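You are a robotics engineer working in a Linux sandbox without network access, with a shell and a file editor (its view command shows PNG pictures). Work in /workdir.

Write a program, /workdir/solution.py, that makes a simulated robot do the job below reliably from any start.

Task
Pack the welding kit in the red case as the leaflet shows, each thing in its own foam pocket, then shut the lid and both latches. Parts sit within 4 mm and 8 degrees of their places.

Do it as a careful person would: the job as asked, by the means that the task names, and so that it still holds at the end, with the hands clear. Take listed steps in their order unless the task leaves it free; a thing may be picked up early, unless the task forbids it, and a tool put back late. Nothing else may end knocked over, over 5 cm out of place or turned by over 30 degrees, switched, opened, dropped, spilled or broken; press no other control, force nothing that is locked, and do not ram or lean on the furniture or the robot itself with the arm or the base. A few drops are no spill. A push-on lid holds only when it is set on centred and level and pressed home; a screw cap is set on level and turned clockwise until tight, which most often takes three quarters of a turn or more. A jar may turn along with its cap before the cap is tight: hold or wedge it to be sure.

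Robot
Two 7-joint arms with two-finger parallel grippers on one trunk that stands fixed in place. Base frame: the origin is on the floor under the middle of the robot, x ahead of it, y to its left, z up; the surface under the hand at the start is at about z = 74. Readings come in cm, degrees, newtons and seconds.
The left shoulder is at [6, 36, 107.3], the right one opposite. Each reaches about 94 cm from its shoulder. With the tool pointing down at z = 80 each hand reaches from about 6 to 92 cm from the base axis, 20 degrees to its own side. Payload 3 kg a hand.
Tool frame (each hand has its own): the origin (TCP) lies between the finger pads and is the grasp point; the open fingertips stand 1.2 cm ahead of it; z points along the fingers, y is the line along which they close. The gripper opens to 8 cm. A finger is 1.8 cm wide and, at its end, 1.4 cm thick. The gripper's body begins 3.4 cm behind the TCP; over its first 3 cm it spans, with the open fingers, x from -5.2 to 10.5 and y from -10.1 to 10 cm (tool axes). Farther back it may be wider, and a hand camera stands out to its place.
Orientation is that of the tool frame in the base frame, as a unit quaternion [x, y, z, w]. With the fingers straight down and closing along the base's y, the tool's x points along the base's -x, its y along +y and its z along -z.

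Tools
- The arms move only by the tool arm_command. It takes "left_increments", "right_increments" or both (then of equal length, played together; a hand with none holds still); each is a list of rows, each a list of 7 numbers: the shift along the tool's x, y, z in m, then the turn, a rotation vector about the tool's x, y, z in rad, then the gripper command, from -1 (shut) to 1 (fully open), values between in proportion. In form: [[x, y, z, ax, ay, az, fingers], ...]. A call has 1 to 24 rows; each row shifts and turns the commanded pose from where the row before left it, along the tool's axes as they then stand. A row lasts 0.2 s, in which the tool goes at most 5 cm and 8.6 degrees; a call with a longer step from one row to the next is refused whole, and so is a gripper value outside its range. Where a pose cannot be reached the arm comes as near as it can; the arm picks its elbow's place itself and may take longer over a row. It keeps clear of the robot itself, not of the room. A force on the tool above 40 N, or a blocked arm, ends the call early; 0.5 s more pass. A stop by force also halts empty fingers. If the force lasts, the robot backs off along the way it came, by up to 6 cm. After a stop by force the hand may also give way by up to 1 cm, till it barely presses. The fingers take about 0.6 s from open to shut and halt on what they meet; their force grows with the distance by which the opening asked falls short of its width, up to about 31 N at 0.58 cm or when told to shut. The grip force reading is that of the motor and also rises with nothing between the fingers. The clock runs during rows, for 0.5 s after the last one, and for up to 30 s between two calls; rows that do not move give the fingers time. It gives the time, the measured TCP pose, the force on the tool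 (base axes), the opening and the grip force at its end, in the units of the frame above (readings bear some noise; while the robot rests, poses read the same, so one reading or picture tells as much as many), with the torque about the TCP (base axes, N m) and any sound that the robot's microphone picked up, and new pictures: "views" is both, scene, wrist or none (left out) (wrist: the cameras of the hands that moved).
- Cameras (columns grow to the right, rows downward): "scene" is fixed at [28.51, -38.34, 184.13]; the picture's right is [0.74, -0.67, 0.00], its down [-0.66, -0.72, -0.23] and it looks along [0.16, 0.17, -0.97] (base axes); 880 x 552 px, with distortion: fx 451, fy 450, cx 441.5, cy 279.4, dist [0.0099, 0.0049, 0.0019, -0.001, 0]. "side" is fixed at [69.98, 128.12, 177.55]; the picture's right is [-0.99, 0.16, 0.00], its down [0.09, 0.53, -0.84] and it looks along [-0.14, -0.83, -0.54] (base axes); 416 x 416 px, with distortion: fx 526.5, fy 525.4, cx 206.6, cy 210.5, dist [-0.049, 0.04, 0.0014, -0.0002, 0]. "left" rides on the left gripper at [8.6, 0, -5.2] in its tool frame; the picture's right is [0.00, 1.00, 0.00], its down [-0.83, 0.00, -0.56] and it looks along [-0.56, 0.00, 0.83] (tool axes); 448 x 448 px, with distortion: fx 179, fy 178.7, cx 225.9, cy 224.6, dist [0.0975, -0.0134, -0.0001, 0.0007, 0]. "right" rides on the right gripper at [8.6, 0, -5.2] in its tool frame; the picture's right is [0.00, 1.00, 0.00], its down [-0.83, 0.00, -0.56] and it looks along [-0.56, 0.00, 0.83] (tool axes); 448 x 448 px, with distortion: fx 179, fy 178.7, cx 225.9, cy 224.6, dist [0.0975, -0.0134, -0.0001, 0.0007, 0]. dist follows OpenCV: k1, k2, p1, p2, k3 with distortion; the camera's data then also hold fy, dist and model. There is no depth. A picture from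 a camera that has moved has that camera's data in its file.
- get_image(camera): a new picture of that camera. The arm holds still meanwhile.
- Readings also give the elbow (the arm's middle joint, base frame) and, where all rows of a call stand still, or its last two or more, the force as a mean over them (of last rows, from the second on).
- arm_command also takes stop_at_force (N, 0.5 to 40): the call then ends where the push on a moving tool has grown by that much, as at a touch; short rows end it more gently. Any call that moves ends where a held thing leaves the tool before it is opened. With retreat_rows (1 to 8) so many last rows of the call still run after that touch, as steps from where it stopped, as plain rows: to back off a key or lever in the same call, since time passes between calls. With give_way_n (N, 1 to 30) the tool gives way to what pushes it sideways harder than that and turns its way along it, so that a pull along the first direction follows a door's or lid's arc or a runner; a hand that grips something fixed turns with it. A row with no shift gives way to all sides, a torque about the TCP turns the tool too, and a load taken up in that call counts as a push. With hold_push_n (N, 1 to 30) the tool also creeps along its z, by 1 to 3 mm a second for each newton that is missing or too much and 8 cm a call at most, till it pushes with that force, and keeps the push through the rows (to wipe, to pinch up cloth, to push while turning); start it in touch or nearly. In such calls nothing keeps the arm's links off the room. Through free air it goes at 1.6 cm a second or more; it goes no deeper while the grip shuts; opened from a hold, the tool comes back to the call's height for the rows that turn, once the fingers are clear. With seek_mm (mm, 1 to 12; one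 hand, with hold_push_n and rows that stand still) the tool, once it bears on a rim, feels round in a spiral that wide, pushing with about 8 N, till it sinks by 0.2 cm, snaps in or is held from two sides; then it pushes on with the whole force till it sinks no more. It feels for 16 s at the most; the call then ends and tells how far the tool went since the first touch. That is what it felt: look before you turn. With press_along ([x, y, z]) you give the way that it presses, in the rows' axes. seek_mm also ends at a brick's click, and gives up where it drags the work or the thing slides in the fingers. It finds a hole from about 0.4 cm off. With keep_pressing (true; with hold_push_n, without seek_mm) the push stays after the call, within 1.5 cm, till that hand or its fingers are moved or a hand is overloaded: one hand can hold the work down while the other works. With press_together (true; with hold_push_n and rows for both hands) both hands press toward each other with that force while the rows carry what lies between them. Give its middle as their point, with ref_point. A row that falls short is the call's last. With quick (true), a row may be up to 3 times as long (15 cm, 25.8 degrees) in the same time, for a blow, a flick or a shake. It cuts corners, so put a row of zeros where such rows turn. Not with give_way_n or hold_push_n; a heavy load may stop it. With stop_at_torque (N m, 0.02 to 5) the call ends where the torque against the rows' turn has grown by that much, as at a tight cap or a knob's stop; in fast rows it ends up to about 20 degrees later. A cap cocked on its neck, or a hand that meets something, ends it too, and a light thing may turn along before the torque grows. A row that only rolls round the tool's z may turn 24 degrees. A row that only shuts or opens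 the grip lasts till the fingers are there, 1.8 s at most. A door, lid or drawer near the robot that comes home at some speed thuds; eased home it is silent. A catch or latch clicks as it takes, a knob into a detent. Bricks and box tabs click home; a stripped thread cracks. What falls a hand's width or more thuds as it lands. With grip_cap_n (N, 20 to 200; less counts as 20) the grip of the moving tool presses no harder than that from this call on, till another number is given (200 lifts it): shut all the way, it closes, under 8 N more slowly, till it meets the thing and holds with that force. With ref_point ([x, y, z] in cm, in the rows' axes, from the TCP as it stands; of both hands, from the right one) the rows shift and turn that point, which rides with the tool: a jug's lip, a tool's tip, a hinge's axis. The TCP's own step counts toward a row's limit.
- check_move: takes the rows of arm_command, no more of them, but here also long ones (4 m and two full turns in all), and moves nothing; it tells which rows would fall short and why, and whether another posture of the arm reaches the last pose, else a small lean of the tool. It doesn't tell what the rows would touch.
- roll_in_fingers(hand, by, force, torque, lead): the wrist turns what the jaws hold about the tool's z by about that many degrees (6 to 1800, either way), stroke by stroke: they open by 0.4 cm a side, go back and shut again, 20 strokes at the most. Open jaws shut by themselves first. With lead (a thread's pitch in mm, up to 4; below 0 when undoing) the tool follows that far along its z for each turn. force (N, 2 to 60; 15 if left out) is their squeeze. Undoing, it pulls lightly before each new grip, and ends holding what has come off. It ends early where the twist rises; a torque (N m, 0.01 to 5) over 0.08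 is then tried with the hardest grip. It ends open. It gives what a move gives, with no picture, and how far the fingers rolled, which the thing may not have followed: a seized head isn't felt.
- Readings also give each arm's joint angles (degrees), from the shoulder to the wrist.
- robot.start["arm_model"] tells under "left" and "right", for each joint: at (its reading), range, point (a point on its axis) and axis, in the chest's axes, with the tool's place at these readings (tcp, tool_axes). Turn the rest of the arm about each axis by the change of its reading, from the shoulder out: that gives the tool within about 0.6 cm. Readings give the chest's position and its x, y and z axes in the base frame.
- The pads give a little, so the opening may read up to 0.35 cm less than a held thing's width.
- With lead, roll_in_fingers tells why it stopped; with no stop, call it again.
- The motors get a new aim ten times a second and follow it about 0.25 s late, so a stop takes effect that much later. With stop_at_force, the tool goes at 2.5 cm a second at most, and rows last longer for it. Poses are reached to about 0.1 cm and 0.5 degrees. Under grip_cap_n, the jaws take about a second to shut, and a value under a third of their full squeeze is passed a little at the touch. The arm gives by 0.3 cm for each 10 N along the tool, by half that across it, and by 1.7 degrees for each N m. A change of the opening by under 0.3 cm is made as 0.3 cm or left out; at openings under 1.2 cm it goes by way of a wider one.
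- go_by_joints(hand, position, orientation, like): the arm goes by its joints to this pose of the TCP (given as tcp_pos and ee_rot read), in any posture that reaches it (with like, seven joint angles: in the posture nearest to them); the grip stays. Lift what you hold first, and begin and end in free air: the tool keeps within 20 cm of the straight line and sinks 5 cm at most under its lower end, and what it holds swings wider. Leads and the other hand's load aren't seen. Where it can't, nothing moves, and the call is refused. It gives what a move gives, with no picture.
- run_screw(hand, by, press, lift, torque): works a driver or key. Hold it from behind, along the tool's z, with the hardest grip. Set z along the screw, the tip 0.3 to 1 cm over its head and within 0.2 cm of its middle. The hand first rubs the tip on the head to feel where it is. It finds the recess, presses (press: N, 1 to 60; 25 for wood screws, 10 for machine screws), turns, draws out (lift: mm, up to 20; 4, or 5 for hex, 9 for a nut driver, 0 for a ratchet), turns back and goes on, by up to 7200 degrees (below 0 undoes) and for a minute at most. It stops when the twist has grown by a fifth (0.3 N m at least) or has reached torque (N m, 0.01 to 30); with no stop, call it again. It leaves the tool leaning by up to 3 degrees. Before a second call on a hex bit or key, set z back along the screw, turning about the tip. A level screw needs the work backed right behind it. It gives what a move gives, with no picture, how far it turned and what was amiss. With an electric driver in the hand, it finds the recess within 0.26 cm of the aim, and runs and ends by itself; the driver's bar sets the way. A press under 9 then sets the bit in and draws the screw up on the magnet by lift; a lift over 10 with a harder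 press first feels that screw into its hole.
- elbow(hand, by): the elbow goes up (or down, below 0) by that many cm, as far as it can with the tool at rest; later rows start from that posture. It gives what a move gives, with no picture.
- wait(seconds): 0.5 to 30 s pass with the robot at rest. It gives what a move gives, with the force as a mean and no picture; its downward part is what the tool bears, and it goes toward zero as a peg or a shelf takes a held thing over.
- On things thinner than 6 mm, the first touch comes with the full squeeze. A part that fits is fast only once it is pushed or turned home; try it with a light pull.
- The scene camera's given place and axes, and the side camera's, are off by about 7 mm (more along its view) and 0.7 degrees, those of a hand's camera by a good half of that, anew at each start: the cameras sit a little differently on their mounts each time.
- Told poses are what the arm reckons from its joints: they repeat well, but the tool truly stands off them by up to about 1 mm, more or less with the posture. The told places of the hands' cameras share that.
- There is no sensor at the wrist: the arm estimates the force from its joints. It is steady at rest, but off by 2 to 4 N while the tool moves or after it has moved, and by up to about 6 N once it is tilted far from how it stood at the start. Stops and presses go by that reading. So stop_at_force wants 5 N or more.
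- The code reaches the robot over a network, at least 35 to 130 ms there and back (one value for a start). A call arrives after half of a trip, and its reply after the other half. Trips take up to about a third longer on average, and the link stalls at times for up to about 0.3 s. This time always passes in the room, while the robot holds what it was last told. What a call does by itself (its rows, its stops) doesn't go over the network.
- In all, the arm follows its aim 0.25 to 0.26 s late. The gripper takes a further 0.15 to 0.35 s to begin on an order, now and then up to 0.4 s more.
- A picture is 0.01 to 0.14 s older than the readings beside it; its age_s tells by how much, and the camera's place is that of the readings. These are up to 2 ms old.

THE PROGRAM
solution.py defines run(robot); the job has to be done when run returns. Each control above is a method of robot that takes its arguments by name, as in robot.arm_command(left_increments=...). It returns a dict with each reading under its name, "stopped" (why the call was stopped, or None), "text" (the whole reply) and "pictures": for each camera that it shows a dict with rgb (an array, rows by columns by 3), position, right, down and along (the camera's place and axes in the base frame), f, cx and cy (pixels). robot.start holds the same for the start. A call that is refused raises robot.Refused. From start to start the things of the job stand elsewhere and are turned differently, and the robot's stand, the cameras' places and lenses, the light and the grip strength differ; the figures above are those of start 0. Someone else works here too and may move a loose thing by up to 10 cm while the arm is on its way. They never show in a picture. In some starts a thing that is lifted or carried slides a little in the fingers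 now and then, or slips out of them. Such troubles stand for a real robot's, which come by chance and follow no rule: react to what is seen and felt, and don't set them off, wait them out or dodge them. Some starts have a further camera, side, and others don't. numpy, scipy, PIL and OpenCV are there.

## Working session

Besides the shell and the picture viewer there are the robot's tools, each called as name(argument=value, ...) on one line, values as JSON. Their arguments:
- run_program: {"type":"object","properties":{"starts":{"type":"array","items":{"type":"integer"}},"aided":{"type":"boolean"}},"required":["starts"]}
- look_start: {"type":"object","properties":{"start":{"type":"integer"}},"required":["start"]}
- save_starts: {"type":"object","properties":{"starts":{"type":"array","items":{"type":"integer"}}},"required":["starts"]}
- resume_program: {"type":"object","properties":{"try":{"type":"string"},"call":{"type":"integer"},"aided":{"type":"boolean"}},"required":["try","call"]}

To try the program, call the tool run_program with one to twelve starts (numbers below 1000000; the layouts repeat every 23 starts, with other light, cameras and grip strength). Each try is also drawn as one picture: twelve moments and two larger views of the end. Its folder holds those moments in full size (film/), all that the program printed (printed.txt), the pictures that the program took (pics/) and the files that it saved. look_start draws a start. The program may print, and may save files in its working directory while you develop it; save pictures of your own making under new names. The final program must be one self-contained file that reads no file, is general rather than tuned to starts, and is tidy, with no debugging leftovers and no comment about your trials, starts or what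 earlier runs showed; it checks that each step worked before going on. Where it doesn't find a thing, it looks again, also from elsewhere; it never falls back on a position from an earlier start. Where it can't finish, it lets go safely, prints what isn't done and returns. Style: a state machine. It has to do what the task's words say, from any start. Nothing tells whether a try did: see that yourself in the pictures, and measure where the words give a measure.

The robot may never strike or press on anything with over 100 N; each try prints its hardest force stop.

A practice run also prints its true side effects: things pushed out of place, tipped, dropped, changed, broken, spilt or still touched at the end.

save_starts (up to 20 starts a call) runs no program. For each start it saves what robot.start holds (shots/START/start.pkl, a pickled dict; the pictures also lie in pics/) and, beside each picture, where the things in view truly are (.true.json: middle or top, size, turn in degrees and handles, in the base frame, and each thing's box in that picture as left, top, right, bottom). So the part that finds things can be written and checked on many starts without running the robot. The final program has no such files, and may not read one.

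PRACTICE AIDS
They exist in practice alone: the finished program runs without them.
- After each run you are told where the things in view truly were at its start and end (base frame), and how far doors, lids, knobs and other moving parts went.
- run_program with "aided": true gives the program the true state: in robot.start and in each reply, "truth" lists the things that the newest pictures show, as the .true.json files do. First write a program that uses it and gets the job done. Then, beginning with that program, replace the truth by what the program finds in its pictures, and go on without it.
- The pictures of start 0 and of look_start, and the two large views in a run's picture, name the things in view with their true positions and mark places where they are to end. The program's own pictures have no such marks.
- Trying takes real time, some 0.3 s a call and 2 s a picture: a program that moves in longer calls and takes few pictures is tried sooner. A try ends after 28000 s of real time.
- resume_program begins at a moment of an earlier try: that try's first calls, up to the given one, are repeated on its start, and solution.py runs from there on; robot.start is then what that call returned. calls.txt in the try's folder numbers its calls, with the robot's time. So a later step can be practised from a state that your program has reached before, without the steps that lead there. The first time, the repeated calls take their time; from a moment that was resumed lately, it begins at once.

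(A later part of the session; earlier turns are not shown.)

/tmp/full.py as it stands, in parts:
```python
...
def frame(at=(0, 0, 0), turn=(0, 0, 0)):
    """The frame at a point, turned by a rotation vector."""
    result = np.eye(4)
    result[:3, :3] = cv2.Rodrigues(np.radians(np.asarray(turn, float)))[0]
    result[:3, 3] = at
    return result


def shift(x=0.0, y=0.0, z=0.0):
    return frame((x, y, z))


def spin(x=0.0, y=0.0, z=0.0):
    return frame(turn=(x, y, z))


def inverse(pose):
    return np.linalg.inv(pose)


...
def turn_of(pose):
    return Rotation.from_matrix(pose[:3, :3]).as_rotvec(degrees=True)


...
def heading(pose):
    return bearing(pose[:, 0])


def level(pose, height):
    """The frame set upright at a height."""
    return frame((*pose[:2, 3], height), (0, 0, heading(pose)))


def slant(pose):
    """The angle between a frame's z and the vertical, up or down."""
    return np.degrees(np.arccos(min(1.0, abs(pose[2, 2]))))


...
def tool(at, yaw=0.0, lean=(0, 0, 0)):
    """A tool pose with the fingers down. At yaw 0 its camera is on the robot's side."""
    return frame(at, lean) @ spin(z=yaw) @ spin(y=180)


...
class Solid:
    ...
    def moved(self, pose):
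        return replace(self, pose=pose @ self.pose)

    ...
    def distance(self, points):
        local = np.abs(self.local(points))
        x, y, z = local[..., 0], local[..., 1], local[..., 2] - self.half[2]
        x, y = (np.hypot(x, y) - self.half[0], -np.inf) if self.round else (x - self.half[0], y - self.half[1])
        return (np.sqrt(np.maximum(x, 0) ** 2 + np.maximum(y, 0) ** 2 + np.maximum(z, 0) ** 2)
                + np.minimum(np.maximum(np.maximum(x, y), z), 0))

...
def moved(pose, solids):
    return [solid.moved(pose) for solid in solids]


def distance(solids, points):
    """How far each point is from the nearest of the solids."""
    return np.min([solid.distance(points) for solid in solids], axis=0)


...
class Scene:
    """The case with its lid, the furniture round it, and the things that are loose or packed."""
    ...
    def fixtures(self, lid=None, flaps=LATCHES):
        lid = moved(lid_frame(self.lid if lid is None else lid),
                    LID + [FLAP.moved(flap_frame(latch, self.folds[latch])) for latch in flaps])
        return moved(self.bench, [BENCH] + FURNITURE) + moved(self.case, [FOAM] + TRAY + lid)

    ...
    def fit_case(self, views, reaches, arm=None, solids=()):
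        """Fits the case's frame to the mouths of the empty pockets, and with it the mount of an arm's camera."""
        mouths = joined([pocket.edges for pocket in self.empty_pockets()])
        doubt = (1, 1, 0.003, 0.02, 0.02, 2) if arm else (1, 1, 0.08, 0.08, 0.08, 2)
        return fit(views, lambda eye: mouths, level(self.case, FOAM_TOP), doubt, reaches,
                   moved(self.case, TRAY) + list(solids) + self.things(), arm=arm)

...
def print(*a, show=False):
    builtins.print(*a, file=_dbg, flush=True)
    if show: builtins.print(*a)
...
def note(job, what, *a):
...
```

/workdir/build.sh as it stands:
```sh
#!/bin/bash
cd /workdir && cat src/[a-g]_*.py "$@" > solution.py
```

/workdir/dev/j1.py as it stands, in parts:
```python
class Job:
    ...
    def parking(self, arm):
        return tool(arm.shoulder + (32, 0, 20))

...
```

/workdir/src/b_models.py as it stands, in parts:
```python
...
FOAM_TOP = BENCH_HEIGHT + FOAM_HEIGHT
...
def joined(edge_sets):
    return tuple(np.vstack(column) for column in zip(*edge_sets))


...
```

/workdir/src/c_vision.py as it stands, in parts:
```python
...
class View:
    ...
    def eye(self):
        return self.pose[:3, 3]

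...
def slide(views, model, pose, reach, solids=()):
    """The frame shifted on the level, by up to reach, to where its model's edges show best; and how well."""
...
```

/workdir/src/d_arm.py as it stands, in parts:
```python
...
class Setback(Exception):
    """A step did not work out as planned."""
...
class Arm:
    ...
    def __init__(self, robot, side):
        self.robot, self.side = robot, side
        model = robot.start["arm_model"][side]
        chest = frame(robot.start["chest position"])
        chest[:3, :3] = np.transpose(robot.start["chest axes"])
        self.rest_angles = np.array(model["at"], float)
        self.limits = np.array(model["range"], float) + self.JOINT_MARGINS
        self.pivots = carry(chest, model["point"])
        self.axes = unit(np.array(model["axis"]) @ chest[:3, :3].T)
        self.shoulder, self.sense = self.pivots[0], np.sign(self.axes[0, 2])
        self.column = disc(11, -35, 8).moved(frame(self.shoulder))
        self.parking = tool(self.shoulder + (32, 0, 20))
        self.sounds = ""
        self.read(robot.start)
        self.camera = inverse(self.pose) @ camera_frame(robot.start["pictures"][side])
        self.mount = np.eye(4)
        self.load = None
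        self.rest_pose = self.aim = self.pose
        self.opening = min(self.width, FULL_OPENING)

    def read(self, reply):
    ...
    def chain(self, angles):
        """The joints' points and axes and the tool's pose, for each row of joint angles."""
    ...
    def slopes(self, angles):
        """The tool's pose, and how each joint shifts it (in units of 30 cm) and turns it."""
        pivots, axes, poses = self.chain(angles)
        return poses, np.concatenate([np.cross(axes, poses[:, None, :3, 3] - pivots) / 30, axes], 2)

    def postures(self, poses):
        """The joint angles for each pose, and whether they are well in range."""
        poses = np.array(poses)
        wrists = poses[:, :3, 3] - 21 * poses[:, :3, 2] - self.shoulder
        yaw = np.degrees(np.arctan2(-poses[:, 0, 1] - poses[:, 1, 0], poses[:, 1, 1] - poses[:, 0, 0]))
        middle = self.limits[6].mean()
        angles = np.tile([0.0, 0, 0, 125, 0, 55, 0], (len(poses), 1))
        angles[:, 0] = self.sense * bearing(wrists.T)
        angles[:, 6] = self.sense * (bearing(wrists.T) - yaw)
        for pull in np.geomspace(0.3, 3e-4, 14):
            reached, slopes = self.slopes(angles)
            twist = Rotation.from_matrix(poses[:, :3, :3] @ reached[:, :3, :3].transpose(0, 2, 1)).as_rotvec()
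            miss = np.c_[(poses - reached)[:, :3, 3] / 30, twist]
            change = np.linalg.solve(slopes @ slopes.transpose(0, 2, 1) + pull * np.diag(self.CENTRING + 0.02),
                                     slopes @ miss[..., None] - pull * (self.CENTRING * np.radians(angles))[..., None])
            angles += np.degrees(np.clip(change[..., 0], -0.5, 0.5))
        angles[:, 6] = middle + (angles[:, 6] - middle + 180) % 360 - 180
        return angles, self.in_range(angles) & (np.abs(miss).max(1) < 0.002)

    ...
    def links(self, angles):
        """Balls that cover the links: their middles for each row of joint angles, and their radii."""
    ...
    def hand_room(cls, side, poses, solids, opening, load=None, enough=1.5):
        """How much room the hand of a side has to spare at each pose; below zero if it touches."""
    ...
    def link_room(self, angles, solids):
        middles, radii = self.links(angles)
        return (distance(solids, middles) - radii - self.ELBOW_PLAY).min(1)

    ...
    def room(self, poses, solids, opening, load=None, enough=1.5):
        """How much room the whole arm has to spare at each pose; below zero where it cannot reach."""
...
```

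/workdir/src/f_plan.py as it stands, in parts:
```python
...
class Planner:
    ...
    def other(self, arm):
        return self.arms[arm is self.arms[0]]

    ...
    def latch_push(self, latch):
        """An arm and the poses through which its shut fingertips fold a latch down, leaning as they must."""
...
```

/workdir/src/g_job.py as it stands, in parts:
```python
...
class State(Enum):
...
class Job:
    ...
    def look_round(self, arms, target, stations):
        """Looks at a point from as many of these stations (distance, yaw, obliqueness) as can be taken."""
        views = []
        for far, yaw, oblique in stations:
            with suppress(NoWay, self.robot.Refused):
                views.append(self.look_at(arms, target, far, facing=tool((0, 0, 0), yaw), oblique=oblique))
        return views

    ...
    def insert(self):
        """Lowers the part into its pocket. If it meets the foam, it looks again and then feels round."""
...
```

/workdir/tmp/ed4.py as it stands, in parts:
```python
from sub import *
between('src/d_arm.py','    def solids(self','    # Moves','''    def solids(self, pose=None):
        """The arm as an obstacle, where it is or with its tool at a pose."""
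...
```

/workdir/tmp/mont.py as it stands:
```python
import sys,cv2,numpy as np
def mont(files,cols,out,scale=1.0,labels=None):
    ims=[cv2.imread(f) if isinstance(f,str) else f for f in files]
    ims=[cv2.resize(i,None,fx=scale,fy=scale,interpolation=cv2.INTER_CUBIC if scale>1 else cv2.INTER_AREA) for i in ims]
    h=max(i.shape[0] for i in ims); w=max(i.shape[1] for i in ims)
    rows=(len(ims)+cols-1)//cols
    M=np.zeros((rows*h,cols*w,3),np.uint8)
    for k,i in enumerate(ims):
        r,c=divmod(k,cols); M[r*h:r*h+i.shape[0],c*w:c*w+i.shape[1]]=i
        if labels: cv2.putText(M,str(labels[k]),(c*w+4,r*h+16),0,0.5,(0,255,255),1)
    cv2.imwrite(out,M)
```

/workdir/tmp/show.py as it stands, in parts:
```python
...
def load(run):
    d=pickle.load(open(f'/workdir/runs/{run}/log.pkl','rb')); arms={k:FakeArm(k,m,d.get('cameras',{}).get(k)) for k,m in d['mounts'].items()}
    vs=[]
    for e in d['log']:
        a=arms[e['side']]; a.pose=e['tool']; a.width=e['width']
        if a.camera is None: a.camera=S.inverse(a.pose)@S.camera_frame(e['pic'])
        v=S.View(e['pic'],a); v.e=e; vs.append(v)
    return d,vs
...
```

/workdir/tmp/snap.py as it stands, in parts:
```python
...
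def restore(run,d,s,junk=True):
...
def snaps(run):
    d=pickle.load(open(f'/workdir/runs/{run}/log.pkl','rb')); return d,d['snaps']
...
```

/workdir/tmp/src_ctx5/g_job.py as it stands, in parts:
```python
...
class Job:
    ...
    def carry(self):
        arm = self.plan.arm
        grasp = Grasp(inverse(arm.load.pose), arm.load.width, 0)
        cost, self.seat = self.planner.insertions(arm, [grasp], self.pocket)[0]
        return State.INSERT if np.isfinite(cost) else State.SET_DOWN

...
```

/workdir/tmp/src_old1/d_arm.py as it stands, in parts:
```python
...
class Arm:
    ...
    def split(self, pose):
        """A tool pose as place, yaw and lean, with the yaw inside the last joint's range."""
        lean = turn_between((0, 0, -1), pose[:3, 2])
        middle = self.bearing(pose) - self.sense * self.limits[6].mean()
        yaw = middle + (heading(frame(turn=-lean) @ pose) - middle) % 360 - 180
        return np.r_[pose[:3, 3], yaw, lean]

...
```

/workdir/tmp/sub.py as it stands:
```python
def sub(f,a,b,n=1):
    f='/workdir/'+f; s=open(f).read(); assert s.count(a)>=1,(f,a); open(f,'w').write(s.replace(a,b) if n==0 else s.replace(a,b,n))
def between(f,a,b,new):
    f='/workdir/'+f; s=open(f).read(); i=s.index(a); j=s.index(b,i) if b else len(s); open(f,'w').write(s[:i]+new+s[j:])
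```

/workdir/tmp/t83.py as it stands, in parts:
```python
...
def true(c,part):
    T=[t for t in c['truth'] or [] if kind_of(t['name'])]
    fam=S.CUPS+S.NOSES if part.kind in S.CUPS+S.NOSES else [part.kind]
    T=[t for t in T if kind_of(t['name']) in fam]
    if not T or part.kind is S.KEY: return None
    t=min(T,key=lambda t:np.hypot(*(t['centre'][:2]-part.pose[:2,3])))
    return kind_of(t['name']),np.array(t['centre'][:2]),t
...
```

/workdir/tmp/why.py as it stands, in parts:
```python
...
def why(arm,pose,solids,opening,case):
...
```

```bash
cd /workdir && sed -n '/^class View/,/^class Fit/p' src/c_vision.py; cd tmp; cat > t95.py <<'E'
from show import *
np.set_printoptions(suppress=True,precision=2,linewidth=170)
d,vs=load('034_start124')
case0=S.level([n for n in d['notes'] if n[1]=='calibrate'][0][2],S.FOAM_TOP)
print(case0[:3,3])
for reaches in ((8,6,4,3,2,1.5),(16,12,8,6,4,3,2,1.5)):
    sc=S.Scene(case0); a=vs[7].arm; a.mount=np.eye(4); views=[]
    for v in vs[7:13]:
        views.append(v)
        own=S.Scene(sc.case); mouths=S.joined([p.edges for p in S.POCKETS])
        p,score=S.slide([v],lambda e:mouths,sc.case,2.5,S.moved(sc.case,S.TRAY))
        f=sc.fit_case(views,reaches,a); 
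        print(round(S.heading(v.tool)),(p-sc.case)[:3,3],round(score,2),'->',round(f.agreement,2),f.count,(f.pose-case0)[:3,3],a.mount[:3,3],S.turn_of(a.mount)); sc.case=f.pose
E
python t95.py
```

```text
class View:
    """A hand camera's picture, balanced so that the grey of the bench is about 1."""

    def __init__(self, picture, arm):
        self.arm, self.tool = arm, arm.pose
        self.cover = moved(arm.pose, PALM + fingers(arm.width))
        self.focal = np.array([picture["f"], picture.get("fy", picture["f"])], float)
        self.centre = np.array([picture["cx"], picture["cy"]], float)
        self.lens = picture.get("dist", [0] * 5)
        image = np.asarray(picture["rgb"], np.float32)
        pixels = image[:image.shape[0] * 3 // 5:4, ::4].reshape(-1, 3)
        plain = pixels[(np.ptp(pixels, axis=1) < 0.3 * pixels.max(1)) & (pixels.max(1) > 50)]
        self.image = cv2.GaussianBlur(image / np.median(plain if len(plain) > 50 else pixels + 1, 0), (0, 0), 0.6)

    @property
    def pose(self):
        return self.tool @ self.arm.camera @ self.arm.mount

    @property
    def eye(self):
        return self.pose[:3, 3]

    def project(self, points, pose=None):
        pose = self.pose if pose is None else pose
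        local = (points - pose[:3, 3]) @ pose[:3, :3]
        x, y = np.moveaxis(np.clip(local[..., :2] / np.maximum(local[..., 2:], 1e-3), -1.6, 1.6), -1, 0)
        k1, k2, p1, p2, k3 = self.lens
        r = x * x + y * y
        gain = 1 + r * (k1 + r * (k2 + r * k3))
        bent = [x * gain + 2 * p1 * x * y + p2 * (r + 2 * x * x), y * gain + 2 * p2 * x * y + p1 * (r + 2 * y * y)]
        return np.stack(bent, -1) * self.focal + self.centre

    def sample(self, pixels):
        pixels = pixels.astype(np.float32)
        return cv2.remap(self.image, pixels[..., 0], pixels[..., 1], cv2.INTER_CUBIC, None, cv2.BORDER_REPLICATE)

    def sees(self, points, solids=(), grow=0.15):
        pixels = self.project(points)
        inside = ((pixels > 5) & (pixels < np.array(self.image.shape[1::-1]) - 6)).all(-1)
        inside &= (points - self.eye) @ self.pose[:3, 2] > 2
        inside[inside] = ~(hidden(self.cover, self.eye, points[inside], 0.3)
                           | hidden(solids, self.eye, points[inside], grow))
        return inside

    def light(self, points, solids):
        """How light it is where these points show; not a number if they are hidden."""
        points = points[self.sees(points, solids)]
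        return np.median(self.sample(self.project(points[None]))) if len(points) else np.nan

    def across(self, points, along, out):
        """The way out across each edge in the picture."""
        pixels = self.project(points)
        across = unit(self.project(points + 0.01 * along) - pixels)[:, ::-1] * (1, -1)
        return across * np.sign(((self.project(points + 0.01 * out) - pixels) * across).sum(1, keepdims=True) + 1e-12)

    def edges(self, points, along, out, contrast, reach):
        """Looks across each model edge, up to reach pixels, for the strongest step of its contrast.

        Gives where that lies, the way across the edge and how clear the step is, from 0 to 1.
        """
        pixels, across = self.project(points), self.across(points, along, out)
        tangent = across[:, ::-1] * (1, -1)
        offsets = np.arange(-round(reach * 4) - 4, round(reach * 4) + 5) / 4
        lines = pixels[:, None] + offsets[:, None] * across[:, None]
        colours = sum(self.sample(lines + side * tangent[:, None]) for side in (-1, 0, 1)) / 3
        steps = step_of(colours[:, 6:] - colours[:, :-6], contrast[:, None])
        best, rows = steps[:, 1:-1].argmax(1) + 1, np.arange(len(points))
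        before, peak, after = (steps[rows, best + k] for k in (-1, 0, 1))
        clear = np.clip(peak / (colours.mean((1, 2)) + 0.15) / 0.04 - 0.4, 0, 1) * (peak >= np.maximum(before, after))
        offset = offsets[best + 3] + (clear > 0) * (after - before) / (8 * np.abs(2 * peak - before - after) + 1e-9)
        return pixels + offset[:, None] * across, across, clear


def adjust(misses, weights, start, doubt, scale):
    """The values near zero, within their doubt, that make the misses (pixels) small; outliers count little."""
    values = start.copy()
    for _ in range(3):
        miss = misses(values)
        slopes = np.stack([(misses(values + step) - miss) / 1e-3 for step in np.eye(len(values)) * 1e-3], 1)
        weighted = slopes.T * weights / (1 + (miss / scale) ** 2) ** 2
        values -= np.linalg.solve(weighted @ slopes + np.diag(doubt ** -2), weighted @ miss + values / doubt ** 2)
    return values


@dataclass
class Fit:
[ 41.5  -14.02  76.18]
180 [ 0.36 -0.36  0.  ] 0.67 -> 0.99 1068 [ 0.86 -0.5  -0.  ] [ 0.05  0.37 -0.69] [-0.29  0.02 -0.03]
-60 [-1.07  1.43  0.  ] 0.84 -> 0.6 1865 [ 1.12 -0.47 -0.  ] [ 0.07  0.56 -0.55] [-0.33  0.02 -0.  ]
180 [0. 0. 0.] 0.96 -> 0.72 2653 [ 1.4  -0.31 -0.  ] [ 0.25  0.8  -0.32] [-0.32 -0.08  0.27]
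180 [0. 0. 0.] 0.95 -> 0.79 3341 [ 1.51 -0.18 -0.  ] [ 0.29  0.91 -0.27] [-0.26  0.12 -0.04]
90 [-1.43 -1.43  0.  ] 0.88 -> 0.64 4207 [ 1.74 -0.58 -0.  ] [-0.1   1.09 -0.14] [-0.27  0.13 -0.04]
90 [-2.14 -1.07  0.  ] 0.84 -> 0.58 4881 [ 1.94 -0.93 -0.  ] [-0.45  1.26 -0.03] [-0.27  0.12 -0.03]
180 [ 0.36 -0.36  0.  ] 0.67 -> 0.99 1068 [ 0.86 -0.5  -0.  ] [ 0.05  0.37 -0.69] [-0.28  0.02 -0.03]
-60 [-1.07  1.43  0.  ] 0.84 -> 0.99 1871 [ 0.03 -0.09 -0.  ] [ 0.39 -0.36 -1.15] [-0.35  0.15 -0.14]
180 [0. 0. 0.] 0.96 -> 0.99 2835 [ 0.01 -0.11 -0.  ] [ 0.42 -0.35 -1.11] [-0.3  -0.01  0.18]
180 [0. 0. 0.] 0.95 -> 0.99 3532 [ 0.02 -0.09 -0.  ] [ 0.39 -0.32 -1.11] [-0.26  0.13 -0.05]
90 [0. 0. 0.] 0.96 -> 0.98 4473 [ 0.02 -0.08 -0.  ] [ 0.39 -0.33 -1.12] [-0.28  0.14 -0.03]
90 [0. 0. 0.] 0.96 -> 0.98 5336 [ 0.02 -0.09 -0.  ] [ 0.38 -0.32 -1.12] [-0.28  0.14 -0.  ]
```

```bash
cd /workdir/tmp; cat > t96.py <<'E'
from show import *
import glob,os,time
np.set_printoptions(suppress=True,precision=2,linewidth=170)
rng=np.random.default_rng(int(sys.argv[1]))
R={'a':(8,6,4,3,2,1.5),'b':(16,12,8,6,4,3,2,1.5),'c':(20,14,10,6,4,2.5,1.5)}
res={k:[] for k in R}
runs=sorted(glob.glob('/workdir/runs/034*'))+sorted(glob.glob('/workdir/runs/029*'))
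for run in runs[int(sys.argv[1])::2]:
    d,vs=load(os.path.basename(run)); N=[n for n in d['notes'] if n[1]=='calibrate'][:2]
    case0=S.level(N[0][2],S.FOAM_TOP)
    for lo,hi in ((1,N[0][0]+1),(N[0][0]+1,N[1][0]+1)):
        a=vs[lo].arm; cam=a.camera; true=a.mount if '124' not in run or lo==1 else S.frame((.38,-.32,-1.12),(-.28,.14,0))
        err=S.frame(rng.normal(0,1,3)*(.3,.25,.5)*2,rng.normal(0,.4,3)); a.camera=cam@true@S.inverse(err)
        start=S.shift(*rng.normal(0,.5,2))@case0 if lo==1 else case0
        for k,reaches in R.items():
            sc=S.Scene(start); a.mount=np.eye(4)
            for n in range(lo,hi):
                f=sc.fit_case(vs[lo:n+1],reaches,a); sc.case=f.pose
            res[k].append(round(f.agreement,2))
        if min(r[-1] for r in res.values())<.9: print(run[-8:],err[:3,3],[r[-1] for r in res.values()],flush=True)
print({k:(np.array(v)>.9).mean().round(2) for k,v in res.items()})
E
(OMP_NUM_THREADS=1 timeout 560 python t96.py 0 > a0.txt 2>&1 & OMP_NUM_THREADS=1 timeout 560 python t96.py 1 > a1.txt 2>&1; wait); cat a0.txt a1.txt
```

```text
start118 [-0.75 -0.37 -0.54] [np.float64(0.67), np.float64(0.98), np.float64(0.98)]
start124 [0.81 0.39 0.26] [np.float64(0.28), np.float64(0.97), np.float64(0.97)]
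start135 [0.03 1.   0.19] [np.float64(0.65), np.float64(0.99), np.float64(0.99)]
{'a': np.float64(0.88), 'b': np.float64(1.0), 'c': np.float64(1.0)}
start123 [0.13 0.11 2.12] [np.float64(0.68), np.float64(0.98), np.float64(0.98)]
_start69 [ 0.91 -0.76 -2.47] [np.float64(0.18), np.float64(0.59), np.float64(0.56)]
{'a': np.float64(0.92), 'b': np.float64(0.96), 'c': np.float64(0.96)}
```

```bash
cd /workdir; grep -h " calibrate " runs/0[23]*/debug.txt | awk '{print $3}' | sort | uniq -c | tr '\n' ' '; python - <<'E'
import sys; sys.path.insert(0,'tmp')
from sub import *
between('src/g_job.py','        self.resume = State.CALIBRATE\n','    def survey','''        self.resume = State.CALIBRATE
        scene = self.scene
        for arm, y in zip(self.arms, (-4, 3)):
            scene.case, arm.mount, views = scene.bench, np.eye(4), []
            for station in ((30, 0, 10), (21, 80, 10), (16, 0, 34), (15, 0, 0), (20, -80, 10), (15, -80, 34)):
                views += self.look_round([arm], carry(scene.bench, (-3, y, 0)), [station])
                found = scene.fit_case(views, (16, 12, 8, 6, 4, 3, 2, 1.5), arm)
                scene.case = found.pose
            note(self, "calibrate", found, scene.case)
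            if len(views) < 4 or found.agreement < 0.8:
                scene.case = scene.bench
                raise Setback(f"the {arm.side} camera's pictures do not agree")
            scene.bench = level(scene.case, FOAM_TOP)
        return State.SURVEY

''')
E
cd tmp; cat > t97.py <<'E'
from snap import *
run='034_start135'
d,sn=snaps(run)
for s in sn[-7:-4]: print(s['state'],s['call'],s['lid'],s['case'][:3,3].round(2),round(S.heading(s['case']),2),[ (a[0][:3,3].round(),a[1].round(),a[2]) for a in s['arms']])
s=[s for s in sn if s['state']=='RECOVER'][-1]
sc,arms,pl=restore(run,d,s)
print(arms[0].parking[:3,3],arms[1].parking[:3,3])
for l in S.LATCHES:
    try: a,arc=pl.latch_push(l); print(l,a.side,[round(S.slant(p)) for p in arc])
    except S.NoWay as e: print(l,e)
E
python t97.py; ls t8*.py; grep -l latch_push t*.py
```

```text
      1 0.19       1 0.23       4 0.24       1 0.26       3 0.28       1 0.54       1 0.58       1 0.91       1 0.94       5 0.95      16 0.96      52 0.97      78 0.98      14 0.99 CHOOSE 767 105.0 [ 41.5 -34.2  76.2] -0.0 [(array([ 36., -50.,  82.]), array([-17.,   0.,  -8., 168.,   1.,  12., -26.]), 0.0), (array([ 38.,  36., 127.]), array([  0., -41.,   0., 126.,  -0.,  95.,   0.]), 0.0)]
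RECOVER 791 0 [ 41.5 -34.1  76.2] -0.12 [(array([ 28., -62., 127.]), array([-50., -38.,   0., 124.,   0.,  94., -50.]), 7.99), (array([ 25., -23.,  84.]), array([ 63.,  31.,   9., 112.,  -8.,  38.,  78.]), 5.48)]
RECOVER 800 0 [ 41.5 -34.1  76.2] -0.12 [(array([ 28., -62., 127.]), array([-49., -38.,  -0., 124.,  -0.,  94., -50.]), 7.99), (array([ 26., -23.,  83.]), array([ 74.,  32.,  -2., 112., -14.,  33.,  84.]), 0.0)]
[ 28.  -61.  127.3] [ 38.   36.  127.3]
-11.0 no arm reaches the latch
11.0 left [9, 4, 4, 4, 4, 4, 9, 9, 9, 9, 9, 9]
t8.py
t80.py
t81.py
t82.py
t83.py
t84.py
t85.py
t86.py
t87.py
t88.py
t30.py
t79.py
t86.py
t97.py
```

```bash
cd /workdir/tmp; cat > t98.py <<'E'
from snap import *
import itertools
run='034_start135'
d,sn=snaps(run)
s=[s for s in sn if s['state']=='RECOVER'][-1]
sc,arms,pl=restore(run,d,s)
corners = np.array([(x, y, S.FINGERTIP) for x in (-0.9, 0.9) for y in (-1.4, 1.4)])
angles, leans = np.array([-50, *range(-10, 91, 10)]), np.array([-15, -9, -4, 3, 10, 18, 26, 34])
latch=-11
def pose(angle, hand, radius):
    tips = S.carry(hand, corners); lead = tips @ (1, 0, -1)
    point = np.add((-12.9, latch, 3.1), S.carry(S.spin(y=-angle), (-radius, 0, 0.15)))
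    return sc.case @ S.shift(*(point - tips[lead > lead.max() - 0.1].mean(0))) @ hand
radius=2.8
for arm in arms:
  solids = sc.fixtures(0, []) + pl.other(arm).solids(pl.other(arm).parking)
  for side in (-45,-39,-33,-27,-21,-14,0,14,21,27,33,39,45):
    out=[]
    for yaw in range(0,360,15):
        hand = S.tool((0, 0, 0), yaw, (side, 0, 0))
        poses = np.array([[pose(angle, S.spin(y=lean) @ hand, radius) for lean in leans] for angle in angles])
        rooms=np.where(leans < 87 - angles[:, None],arm.room(poses, solids, 0).reshape(poses.shape[:2]),-9)
        out.append(rooms.max(1).min())
    print(arm.side[0],f'{side:3d}',' '.join('   .' if x<-.4 else f'{x:4.1f}' for x in out))
arm=arms[1]
for yaw,side in ((0,33),(180,33),(0,-33),(180,-33)):
    hand = S.tool((0, 0, 0), yaw, (side, 0, 0))
    print(yaw,side,[why(arm,pose(90,S.spin(y=l)@hand,2.8),solids,0,sc.case) for l in (-15,-9,-4)],arm.postures([pose(90,S.spin(y=-4)@hand,2.8)])[0].round())
E
python t98.py
```

```text
r -45    .    .    .    .    .    .    .    .    .    .    .    .    .    .    .    .    .    .    .    .    .    .    .    .
r -39    .    .    .    .    .    .    .    .    .    .    .    .    .    .    .    .    .    .    .    .    .    .    .    .
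r -33    .    .    .    .    .    .    .    .    .    .    .    .    .    .    .    .    .    .    .    .    .    .    .    .
r -27    .    .    .    .    .    .    .    .    .    .    .    .    .    .    .    .    .    .    .    .    .    .    .    .
r -21    .    .    .    .    .    .    .    .    .    .    .    .    .    .    .    .    .    .    .    .    .    .    .    .
r -14    .    .    .    .    .    .    .    .    .    .    .    .    .    .    .    .    .    .    .    .    .    .    .    .
r   0    .    .    .    .    .    .    .    .    .    .    .    .    .    .    .    .    .    .    .    .    .    .    .    .
r  14    .    .    .    .    .    .    .    .    .    .    .    .    .    .    .    .    .    .    .    .    .    .    .    .
r  21    .    .    .    .    .    .    .    .    .    .    .    .    .    .    .    .    .    .    .    .    .    .    .    .
r  27    .    .    .    .    .    .    .    .    .    .    .    .    .    .    .    .    .    .    .    .    .    .    .    .
r  33 -0.0    .    .    .    .    .    .    . -0.4    .    .    .    .    .    .    .    .    .    .    .    .    .    .    .
r  39    .    .    .    .    .    .    .    .    .    .    .    .    .    .    .    .    .    .    .    .    .    .    .    .
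r  45    .    .    .    .    .    .    .    .    .    .    .    .    .    .    .    .    .    .    .    .    .    .    .    .
l -45    .    .    .    .    .    .    .    .    .    .    .    .    .    .    .    .    .    .    .    .    .    .    .    .
l -39    .    .    .    .    .    .    .    .    .    .    .    .    .    .    .    .    .    .    .    .    .    .    .    .
l -33    .    .    .    .    .    .    .    .    .    .    .    .    .    .    .    .    .    .    .    .    .    .    .    .
l -27    .    .    .    .    .    .    .    .    .    .    .    .    .    .    .    .    .    .    .    .    .    .    .    .
l -21    .    .    .    .    .    .    .    .    .    .    .    .    .    .    .    .    .    .    .    .    .    .    .    .
l -14    .    .    .    .    .    .    .    .    .    .    .    .    .    .    .    .    .    .    .    .    .    .    .    .
l   0    .    .    .    .    .    .    .    .    .    .    .    .    .    .    .    .    .    .    .    .    .    .    .    .
l  14    .    .    .    .    .    .    .    .    .    .    .    .    .    .    .    .    .    .    .    .    .    .    .    .
l  21    .    .    .    .    .    .    .    .    .    .    .    .    .    .    .    .    .    .    .    .    .    .    .    .
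l  27    .    .    .    .    .    .    .    .    .    .    .    .    .    .    .    .    .    .    .    .    .    .    .    .
l  33    .    .    .    .    .    .    .    .    .    .    .    .    .    .    .    .    .    .    .    .    .    .    .    .
l  39    .    .    .    .    .    .    .    .    .    .    .    .    .    .    .    .    .    .    .    .    .    .    .    .
l  45    .    .    .    .    .    .    .    .    .    .    .    .    .    .    .    .    .    .    .    .    .    .    .    .
0 33 ['reach j2=115 j4=10', 'reach j2=115 j4=10', 'reach j2=115 j4=10'] [[ 85. 115.  -0.  10.  -3. 153.  98.]]
180 33 ['reach j2=115 j4=10', 'reach j2=115 j4=10', 'reach j2=115 j4=10'] [[ 85. 115.  -0.  10.  -3. 153. -82.]]
0 -33 ['-4.9 link1/[-35  -2  18]', '-5.9 link1/[-35  -2  18]', '-6.1 link1/[-35  -2  18]'] [[73. 68.  3. 66. 10. 14. 63.]]
180 -33 ['-5.0 link1/[-35  -2  18]', '-5.9 link1/[-35  -2  18]', '-6.1 link1/[-35  -2  18]'] [[  73.   68.    3.   66.   10.   14. -117.]]
```

```bash
cd /workdir/tmp; grep -n -A4 "^def tool" ../src/a_geometry.py; cat > t99.py <<'E'
exec(open('t98.py').read().split('for arm in arms:')[0])
arm=arms[0]; print(arm.limits.T)
solids = sc.fixtures(0, []) + pl.other(arm).solids(pl.other(arm).parking)
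for yaw,side in ((0,27),(0,33),(0,39),(90,33),(90,45),(270,33),(270,45),(180,33),(45,39),(-45,39)):
    hand = S.tool((0, 0, 0), yaw, (side, 0, 0))
    for ang,ls in ((90,(-15,-4)),(40,(10,34)),(-50,(18,))):
        print(yaw,side,ang,[why(arm,pose(ang,S.spin(y=l)@hand,2.8),solids,0,sc.case) for l in ls],arm.postures([pose(ang,S.spin(y=ls[-1])@hand,2.8)])[0].round())
E
python t99.py
```

```text
95:def tool(at, yaw=0.0, lean=(0, 0, 0)):
96-    """A tool pose with the fingers down. At yaw 0 its camera is on the robot's side."""
97-    return frame(at, lean) @ spin(z=yaw) @ spin(y=180)
98-
99-
[[-154.  -91. -144.   36. -144.  -25. -199.]
 [ 154.   91.  144.  171.  144.  171.  109.]]
0 27 90 ['reach j4=171', '-0.1 palm/[-12   0   3]'] [[-28.   5.   1. 171.  63.  29. -90.]]
0 27 40 ['reach j4=171', '-0.5 palm/[0 0 5]'] [[-29.  10.   0. 159.  12.  53. -31.]]
0 27 -50 ['1.5 palm/[  0 -19   3]'] [[-30.  -6.  -0. 168.  20.  48. -43.]]
0 33 90 ['-0.0 palm/[-12   0  -1]', '-0.3 palm/[-12   0   3]'] [[-33.   6.   1. 169.  57.  36. -89.]]
0 33 40 ['-0.1 palm/[0 0 5]', '-0.5 palm/[0 0 5]'] [[-32.  12.   1. 157.  15.  56. -35.]]
0 33 -50 ['1.4 palm/[  0 -19   3]'] [[-34.  -3.  -0. 166.  23.  53. -48.]]
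0 39 90 ['-0.4 palm/[13 52 -4]', '-0.5 palm/[0 0 5]'] [[-38.   9.   1. 166.  53.  42. -89.]]
0 39 40 ['-0.4 palm/[0 0 5]', '-0.5 palm/[  0 -19   3]'] [[-35.  15.   1. 155.  18.  60. -38.]]
0 39 -50 ['1.4 palm/[  0 -19   3]'] [[-37.  -0.  -0. 163.  25.  57. -52.]]
90 33 90 ['reach j7=-202', '-0.5 palm/[0 0 5]'] [[ -35.    7.    1.  168.   57.   35. -180.]]
90 33 40 ['-0.5 palm/[-12   0   3]', '-1.1 palm/[ 0  0 -1]'] [[ -33.   12.    1.  157.   14.   56. -125.]]
90 33 -50 ['0.6 palm/[0 0 5]'] [[ -35.   -3.   -0.  166.   22.   53. -139.]]
90 45 90 ['-0.7 cam/[13 52 -4]', '-0.5 palm/[0 0 5]'] [[ -44.   13.    2.  163.   48.   48. -180.]]
90 45 40 ['-0.5 palm/[0 0 5]', '-1.4 palm/[ 0  0 -1]'] [[ -39.   17.    1.  153.   20.   64. -132.]]
90 45 -50 ['-0.2 palm/[0 0 5]'] [[ -41.    3.    0.  161.   26.   62. -146.]]
270 33 90 ['-0.5 palm/[-12   0   3]', '-0.5 palm/[0 0 5]'] [[-35.   7.   1. 168.  57.  35.  -0.]]
270 33 40 ['-0.5 palm/[-12   0   3]', '-1.1 palm/[ 0  0 -1]'] [[-33.  12.   1. 157.  15.  56.  55.]]
270 33 -50 ['0.6 palm/[0 0 5]'] [[-35.  -3.  -0. 166.  22.  53.  41.]]
270 45 90 ['-0.5 palm/[0 0 5]', '-0.5 palm/[0 0 5]'] [[-44.  13.   2. 163.  48.  48.  -0.]]
270 45 40 ['-0.5 palm/[0 0 5]', '-1.4 palm/[ 0  0 -1]'] [[-39.  17.   1. 153.  20.  64.  48.]]
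270 45 -50 ['-0.2 palm/[0 0 5]'] [[-41.   3.   0. 161.  26.  62.  34.]]
180 33 90 ['-0.0 palm/[-12   0  -1]', '-0.2 palm/[0 0 5]'] [[-33.   6.   1. 169.  57.  36.  91.]]
180 33 40 ['reach j7=116', 'reach j7=-215'] [[ -32.   12.    1.  157.   15.   56. -215.]]
180 33 -50 ['reach j7=132'] [[-34.  -3.  -0. 166.  23.  53. 132.]]
45 39 90 ['-0.5 palm/[0 0 5]', '-0.5 palm/[  0 -19  -1]'] [[ -41.   11.    2.  165.   52.   41. -136.]]
45 39 40 ['-0.5 palm/[  0 -19  -1]', '-1.3 palm/[ 0  0 -1]'] [[-37.  15.   1. 155.  17.  60. -84.]]
45 39 -50 ['-0.5 palm/[  0 -19   3]'] [[-39.   0.   0. 163.  24.  57. -98.]]
-45 39 90 ['-0.5 palm/[-12   0   3]', '-0.5 palm/[0 0 5]'] [[-42.  12.   2. 164.  51.  41. -46.]]
-45 39 40 ['-0.5 palm/[-12   0   3]', '-0.5 palm/[0 0 5]'] [[-38.  15.   1. 155.  16.  59.   6.]]
-45 39 -50 ['1.2 palm/[-12   0   3]'] [[-40.   2.   0. 163.  23.  56.  -9.]]
```

```bash
cd /workdir/tmp; python - <<'E'
from sub import *
sub('src/d_arm.py','''        self.load = None
        self.rest_pose''','''        self.load = None
        self.swivel = 0.0
        self.rest_pose''')
sub('src/d_arm.py','''        angles = np.tile([0.0, 0, 0, 125, 0, 55, 0], (len(poses), 1))
''','''        centre = np.array([0, 0, self.swivel, 0, 0, 0, 0])
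        angles = np.tile(centre + (0, 0, 0, 125, 0, 55, 0), (len(poses), 1))
''')
sub('src/d_arm.py','(self.CENTRING * np.radians(angles))','(self.CENTRING * np.radians(angles - centre))')
E
cd ..; ./build.sh dev/debug.py; cd tmp; cat > t99.py <<'E'
exec(open('t98.py').read().split('for arm in arms:')[0])
for arm in arms:
  solids = sc.fixtures(0, []) + pl.other(arm).solids(pl.other(arm).parking)
  for sw in (-120,-90,-60,-30,30,60,90,120):
    arm.swivel=sw
    out=[]
    for side in (-14,0,14,21):
      for yaw in (0,180):
        hand = S.tool((0, 0, 0), yaw, (side, 0, 0))
        poses = np.array([[pose(angle, S.spin(y=lean) @ hand, radius) for lean in leans] for angle in angles])
        rooms=np.where(leans < 87 - angles[:, None],arm.room(poses, solids, 0).reshape(poses.shape[:2]),-9)
        out.append(rooms.max(1).min())
    p=pose(90,S.spin(y=-9)@S.tool((0,0,0)),2.8)
    print(arm.side[0],f'{sw:3d}',' '.join('   .' if x<-.4 else f'{x:4.1f}' for x in out),why(arm,p,solids,0,sc.case),arm.postures([p])[0].round())
  arm.swivel=0
E
python t99.py
```

```text
Traceback (most recent call last):
  File "/workdir/tmp/t99.py", line 11, in <module>
    rooms=np.where(leans < 87 - angles[:, None],arm.room(poses, solids, 0).reshape(poses.shape[:2]),-9)
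                                                ~~~~~~~~^^^^^^^^^^^^^^^^^^
  File "/workdir/solution.py", line 997, in room
    angles, reachable = self.postures(poses[free])
                        ~~~~~~~~~~~~~^^^^^^^^^^^^^
  File "/workdir/solution.py", line 952, in postures
    angles += np.degrees(np.clip(change[..., 0], -0.5, 0.5))
numpy._core._exceptions._UFuncOutputCastingError: Cannot cast ufunc 'add' output from dtype('float64') to dtype('int64') with casting rule 'same_kind'
```

```bash
cd /workdir/tmp; sed -i 's/centre = np.array(\[0, 0, self.swivel, 0, 0, 0, 0\])/centre = np.array([0.0, 0, self.swivel, 0, 0, 0, 0])/' ../src/d_arm.py; cd ..; ./build.sh dev/debug.py; cd tmp; python t99.py
```

```text
r -120    .    .    .    .    .    .    .    . reach j3=-170 j4=220 j5=226 j6=-31 [[  -3.   28. -170.  220.  226.  -31.  -77.]]
r -90    .    .    .    .    .    .    .    . reach j4=177 j6=-45 [[  90.  -46. -112.  177.   58.  -45.  -85.]]
r -60    .    .    .    .    .    .    .    . reach j4=179 j6=-35 [[ 16.  27. -52. 179. -49. -35.  14.]]
r -30    .    .    .    .    .    .    .    . reach j4=183 j6=-28 [[ -7.  17. -27. 183. -27. -28.  -7.]]
r  30    .    .    .    .    .    .    .    . reach j4=184 j6=-27 [[-55.  17.  29. 184.   9. -27. -35.]]
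r  60    .    .    .    .    .    .    .    . reach j4=182 j6=-29 [[-74.  24.  53. 182.  33. -29. -55.]]
r  90    .    .    .    .    .    .    .    . reach j4=177 j6=-45 [[-90.  46.  68. 177.  58. -45. -85.]]
r 120    .    .    .    .    .    .    .    . reach j5=-203 j6=-72 [[ -36.  -57.  126.  148. -203.  -72.  -29.]]
l -120    .    .    .    .    .    .    .    . reach j4=182 [[ 135.   57. -138.  182.   57.   27.   47.]]
l -90    .    .    .    .    .    .    .    . reach j2=97 [[104.  97. -75.  52.  84.  78.  54.]]
l -60    .    .    .    .    .    .    .    . reach  [[122.  57. -53.  80.  47.  51.  52.]]
l -30    .    .    .    .    .    .    .    . reach  [[ 89.  75. -26.  53.  24.  59.  68.]]
l  30    .    .    .    .    .    .    .    . reach  [[ 59.  61.  24.  44. -38.  54.  96.]]
l  60    .    .    .    .    .    .    .    . reach j2=100 j4=10 [[ 79. 100.  51.  10. -60.  82.  76.]]
l  90    .    .    .    .    .    .    .    . reach  [[-66. -86. 103.  48.  84.  65.  45.]]
l 120    .    .    .    .    .    .    .    . reach j2=-115 j6=-189 [[ -94. -115.   60.   99. -118. -189.   88.]]
```

```bash
cd /workdir/tmp; cat > t100.py <<'E'
exec(open('t98.py').read().split('for arm in arms:')[0])
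from scipy.spatial.transform import Rotation
rng=np.random.default_rng(0)
def allik(arm,p,n=1500):
    q=rng.uniform(arm.limits[:,0],arm.limits[:,1],(n,7))
    for it in range(40):
        reached,sl=arm.slopes(q)
        miss=np.c_[(p-reached)[:,:3,3]/30,Rotation.from_matrix(p[:3,:3]@reached[:,:3,:3].transpose(0,2,1)).as_rotvec()]
        ch=np.linalg.solve(sl@sl.transpose(0,2,1)+1e-3*np.eye(7),sl@miss[...,None])[...,0]
        q=np.clip(q+np.degrees(np.clip(ch,-.5,.5)),arm.limits[:,0],arm.limits[:,1])
    return q[np.abs(miss).max(1)<.002]
for arm in arms:
  solids = sc.fixtures(0, []) + pl.other(arm).solids(pl.other(arm).parking)
  for side in (0,14 if arm.side=='right' else -14):
    p=pose(90,S.spin(y=-9 if not side else -12)@S.tool((0,0,0),0,(side,0,0)),2.8)
    q=allik(arm,p); r=arm.link_room(q,solids); r2=(S.distance([arm.column],arm.links(q)[0][:,:4])-arm.links(q)[1][:4]).min(1)
    print(arm.side,side,len(q),arm.hand_room(arm.side,p[None],solids+[arm.column],0))
    shown=[]
    for k in np.argsort(-r):
        if all(np.abs(q[k]-o).max()>35 for o in shown) and len(shown)<6: shown.append(q[k]); print('   ',q[k].round(),r[k].round(1),r2[k].round(1),'elbow',arm.chain(q[k][None])[0][0,3].round())
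E
python t100.py
```

```text
right 0 178 [0.6]
    [ -90.   19.   41.  165. -134.    7.   83.] 12.4 2.6 elbow [ 11. -52. 135.]
    [  90.  -19. -139.  165. -134.    7.   83.] 12.4 2.7 elbow [ 11. -52. 135.]
    [ -10.   12.   -2.  162.  144.    4. -156.] 12.3 10.7 elbow [ 20. -39. 137.]
    [  25.   13.  -30.  166.  131.    9. -134.] 12.1 8.7 elbow [ 20. -34. 137.]
    [-148.  -13.  144.  167.  129.   10. -131.] 12.0 8.3 elbow [ 20. -33. 137.]
    [  65.   23.  -61.  170.  120.   22. -113.] 11.7 6.0 elbow [ 19. -25. 135.]
right 14 181 [0.5]
    [ -14.    5.   -1.  171.  105.   17. -120.] 13.3 6.3 elbow [ 17. -39. 138.]
    [ -49.    7.   33.  170.  105.   14. -123.] 13.2 6.6 elbow [ 16. -41. 138.]
    [ 128.   -7. -144.  170.  105.   13. -123.] 13.2 6.6 elbow [ 16. -41. 138.]
    [ -84.   17.   64.  167.  112.    2. -136.] 12.7 8.4 elbow [ 15. -48. 136.]
    [ -88.   25.   59.  159.  142.   -5. -176.] 10.6 12.5 elbow [ 14. -53. 134.]
    [  92.  -26. -122.  159.  144.   -6. -179.] 10.5 12.7 elbow [ 14. -53. 134.]
left 0 0 [0.6]
left -14 99 [0.1]
    [ 71.  81.  15.  36. -29.  49.  86.] -7.3 39.8 elbow [ 15.   5. 105.]
    [ 83.  80. -15.  37.   7.  47.  76.] -8.9 40.9 elbow [ 12.   4. 105.]
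```

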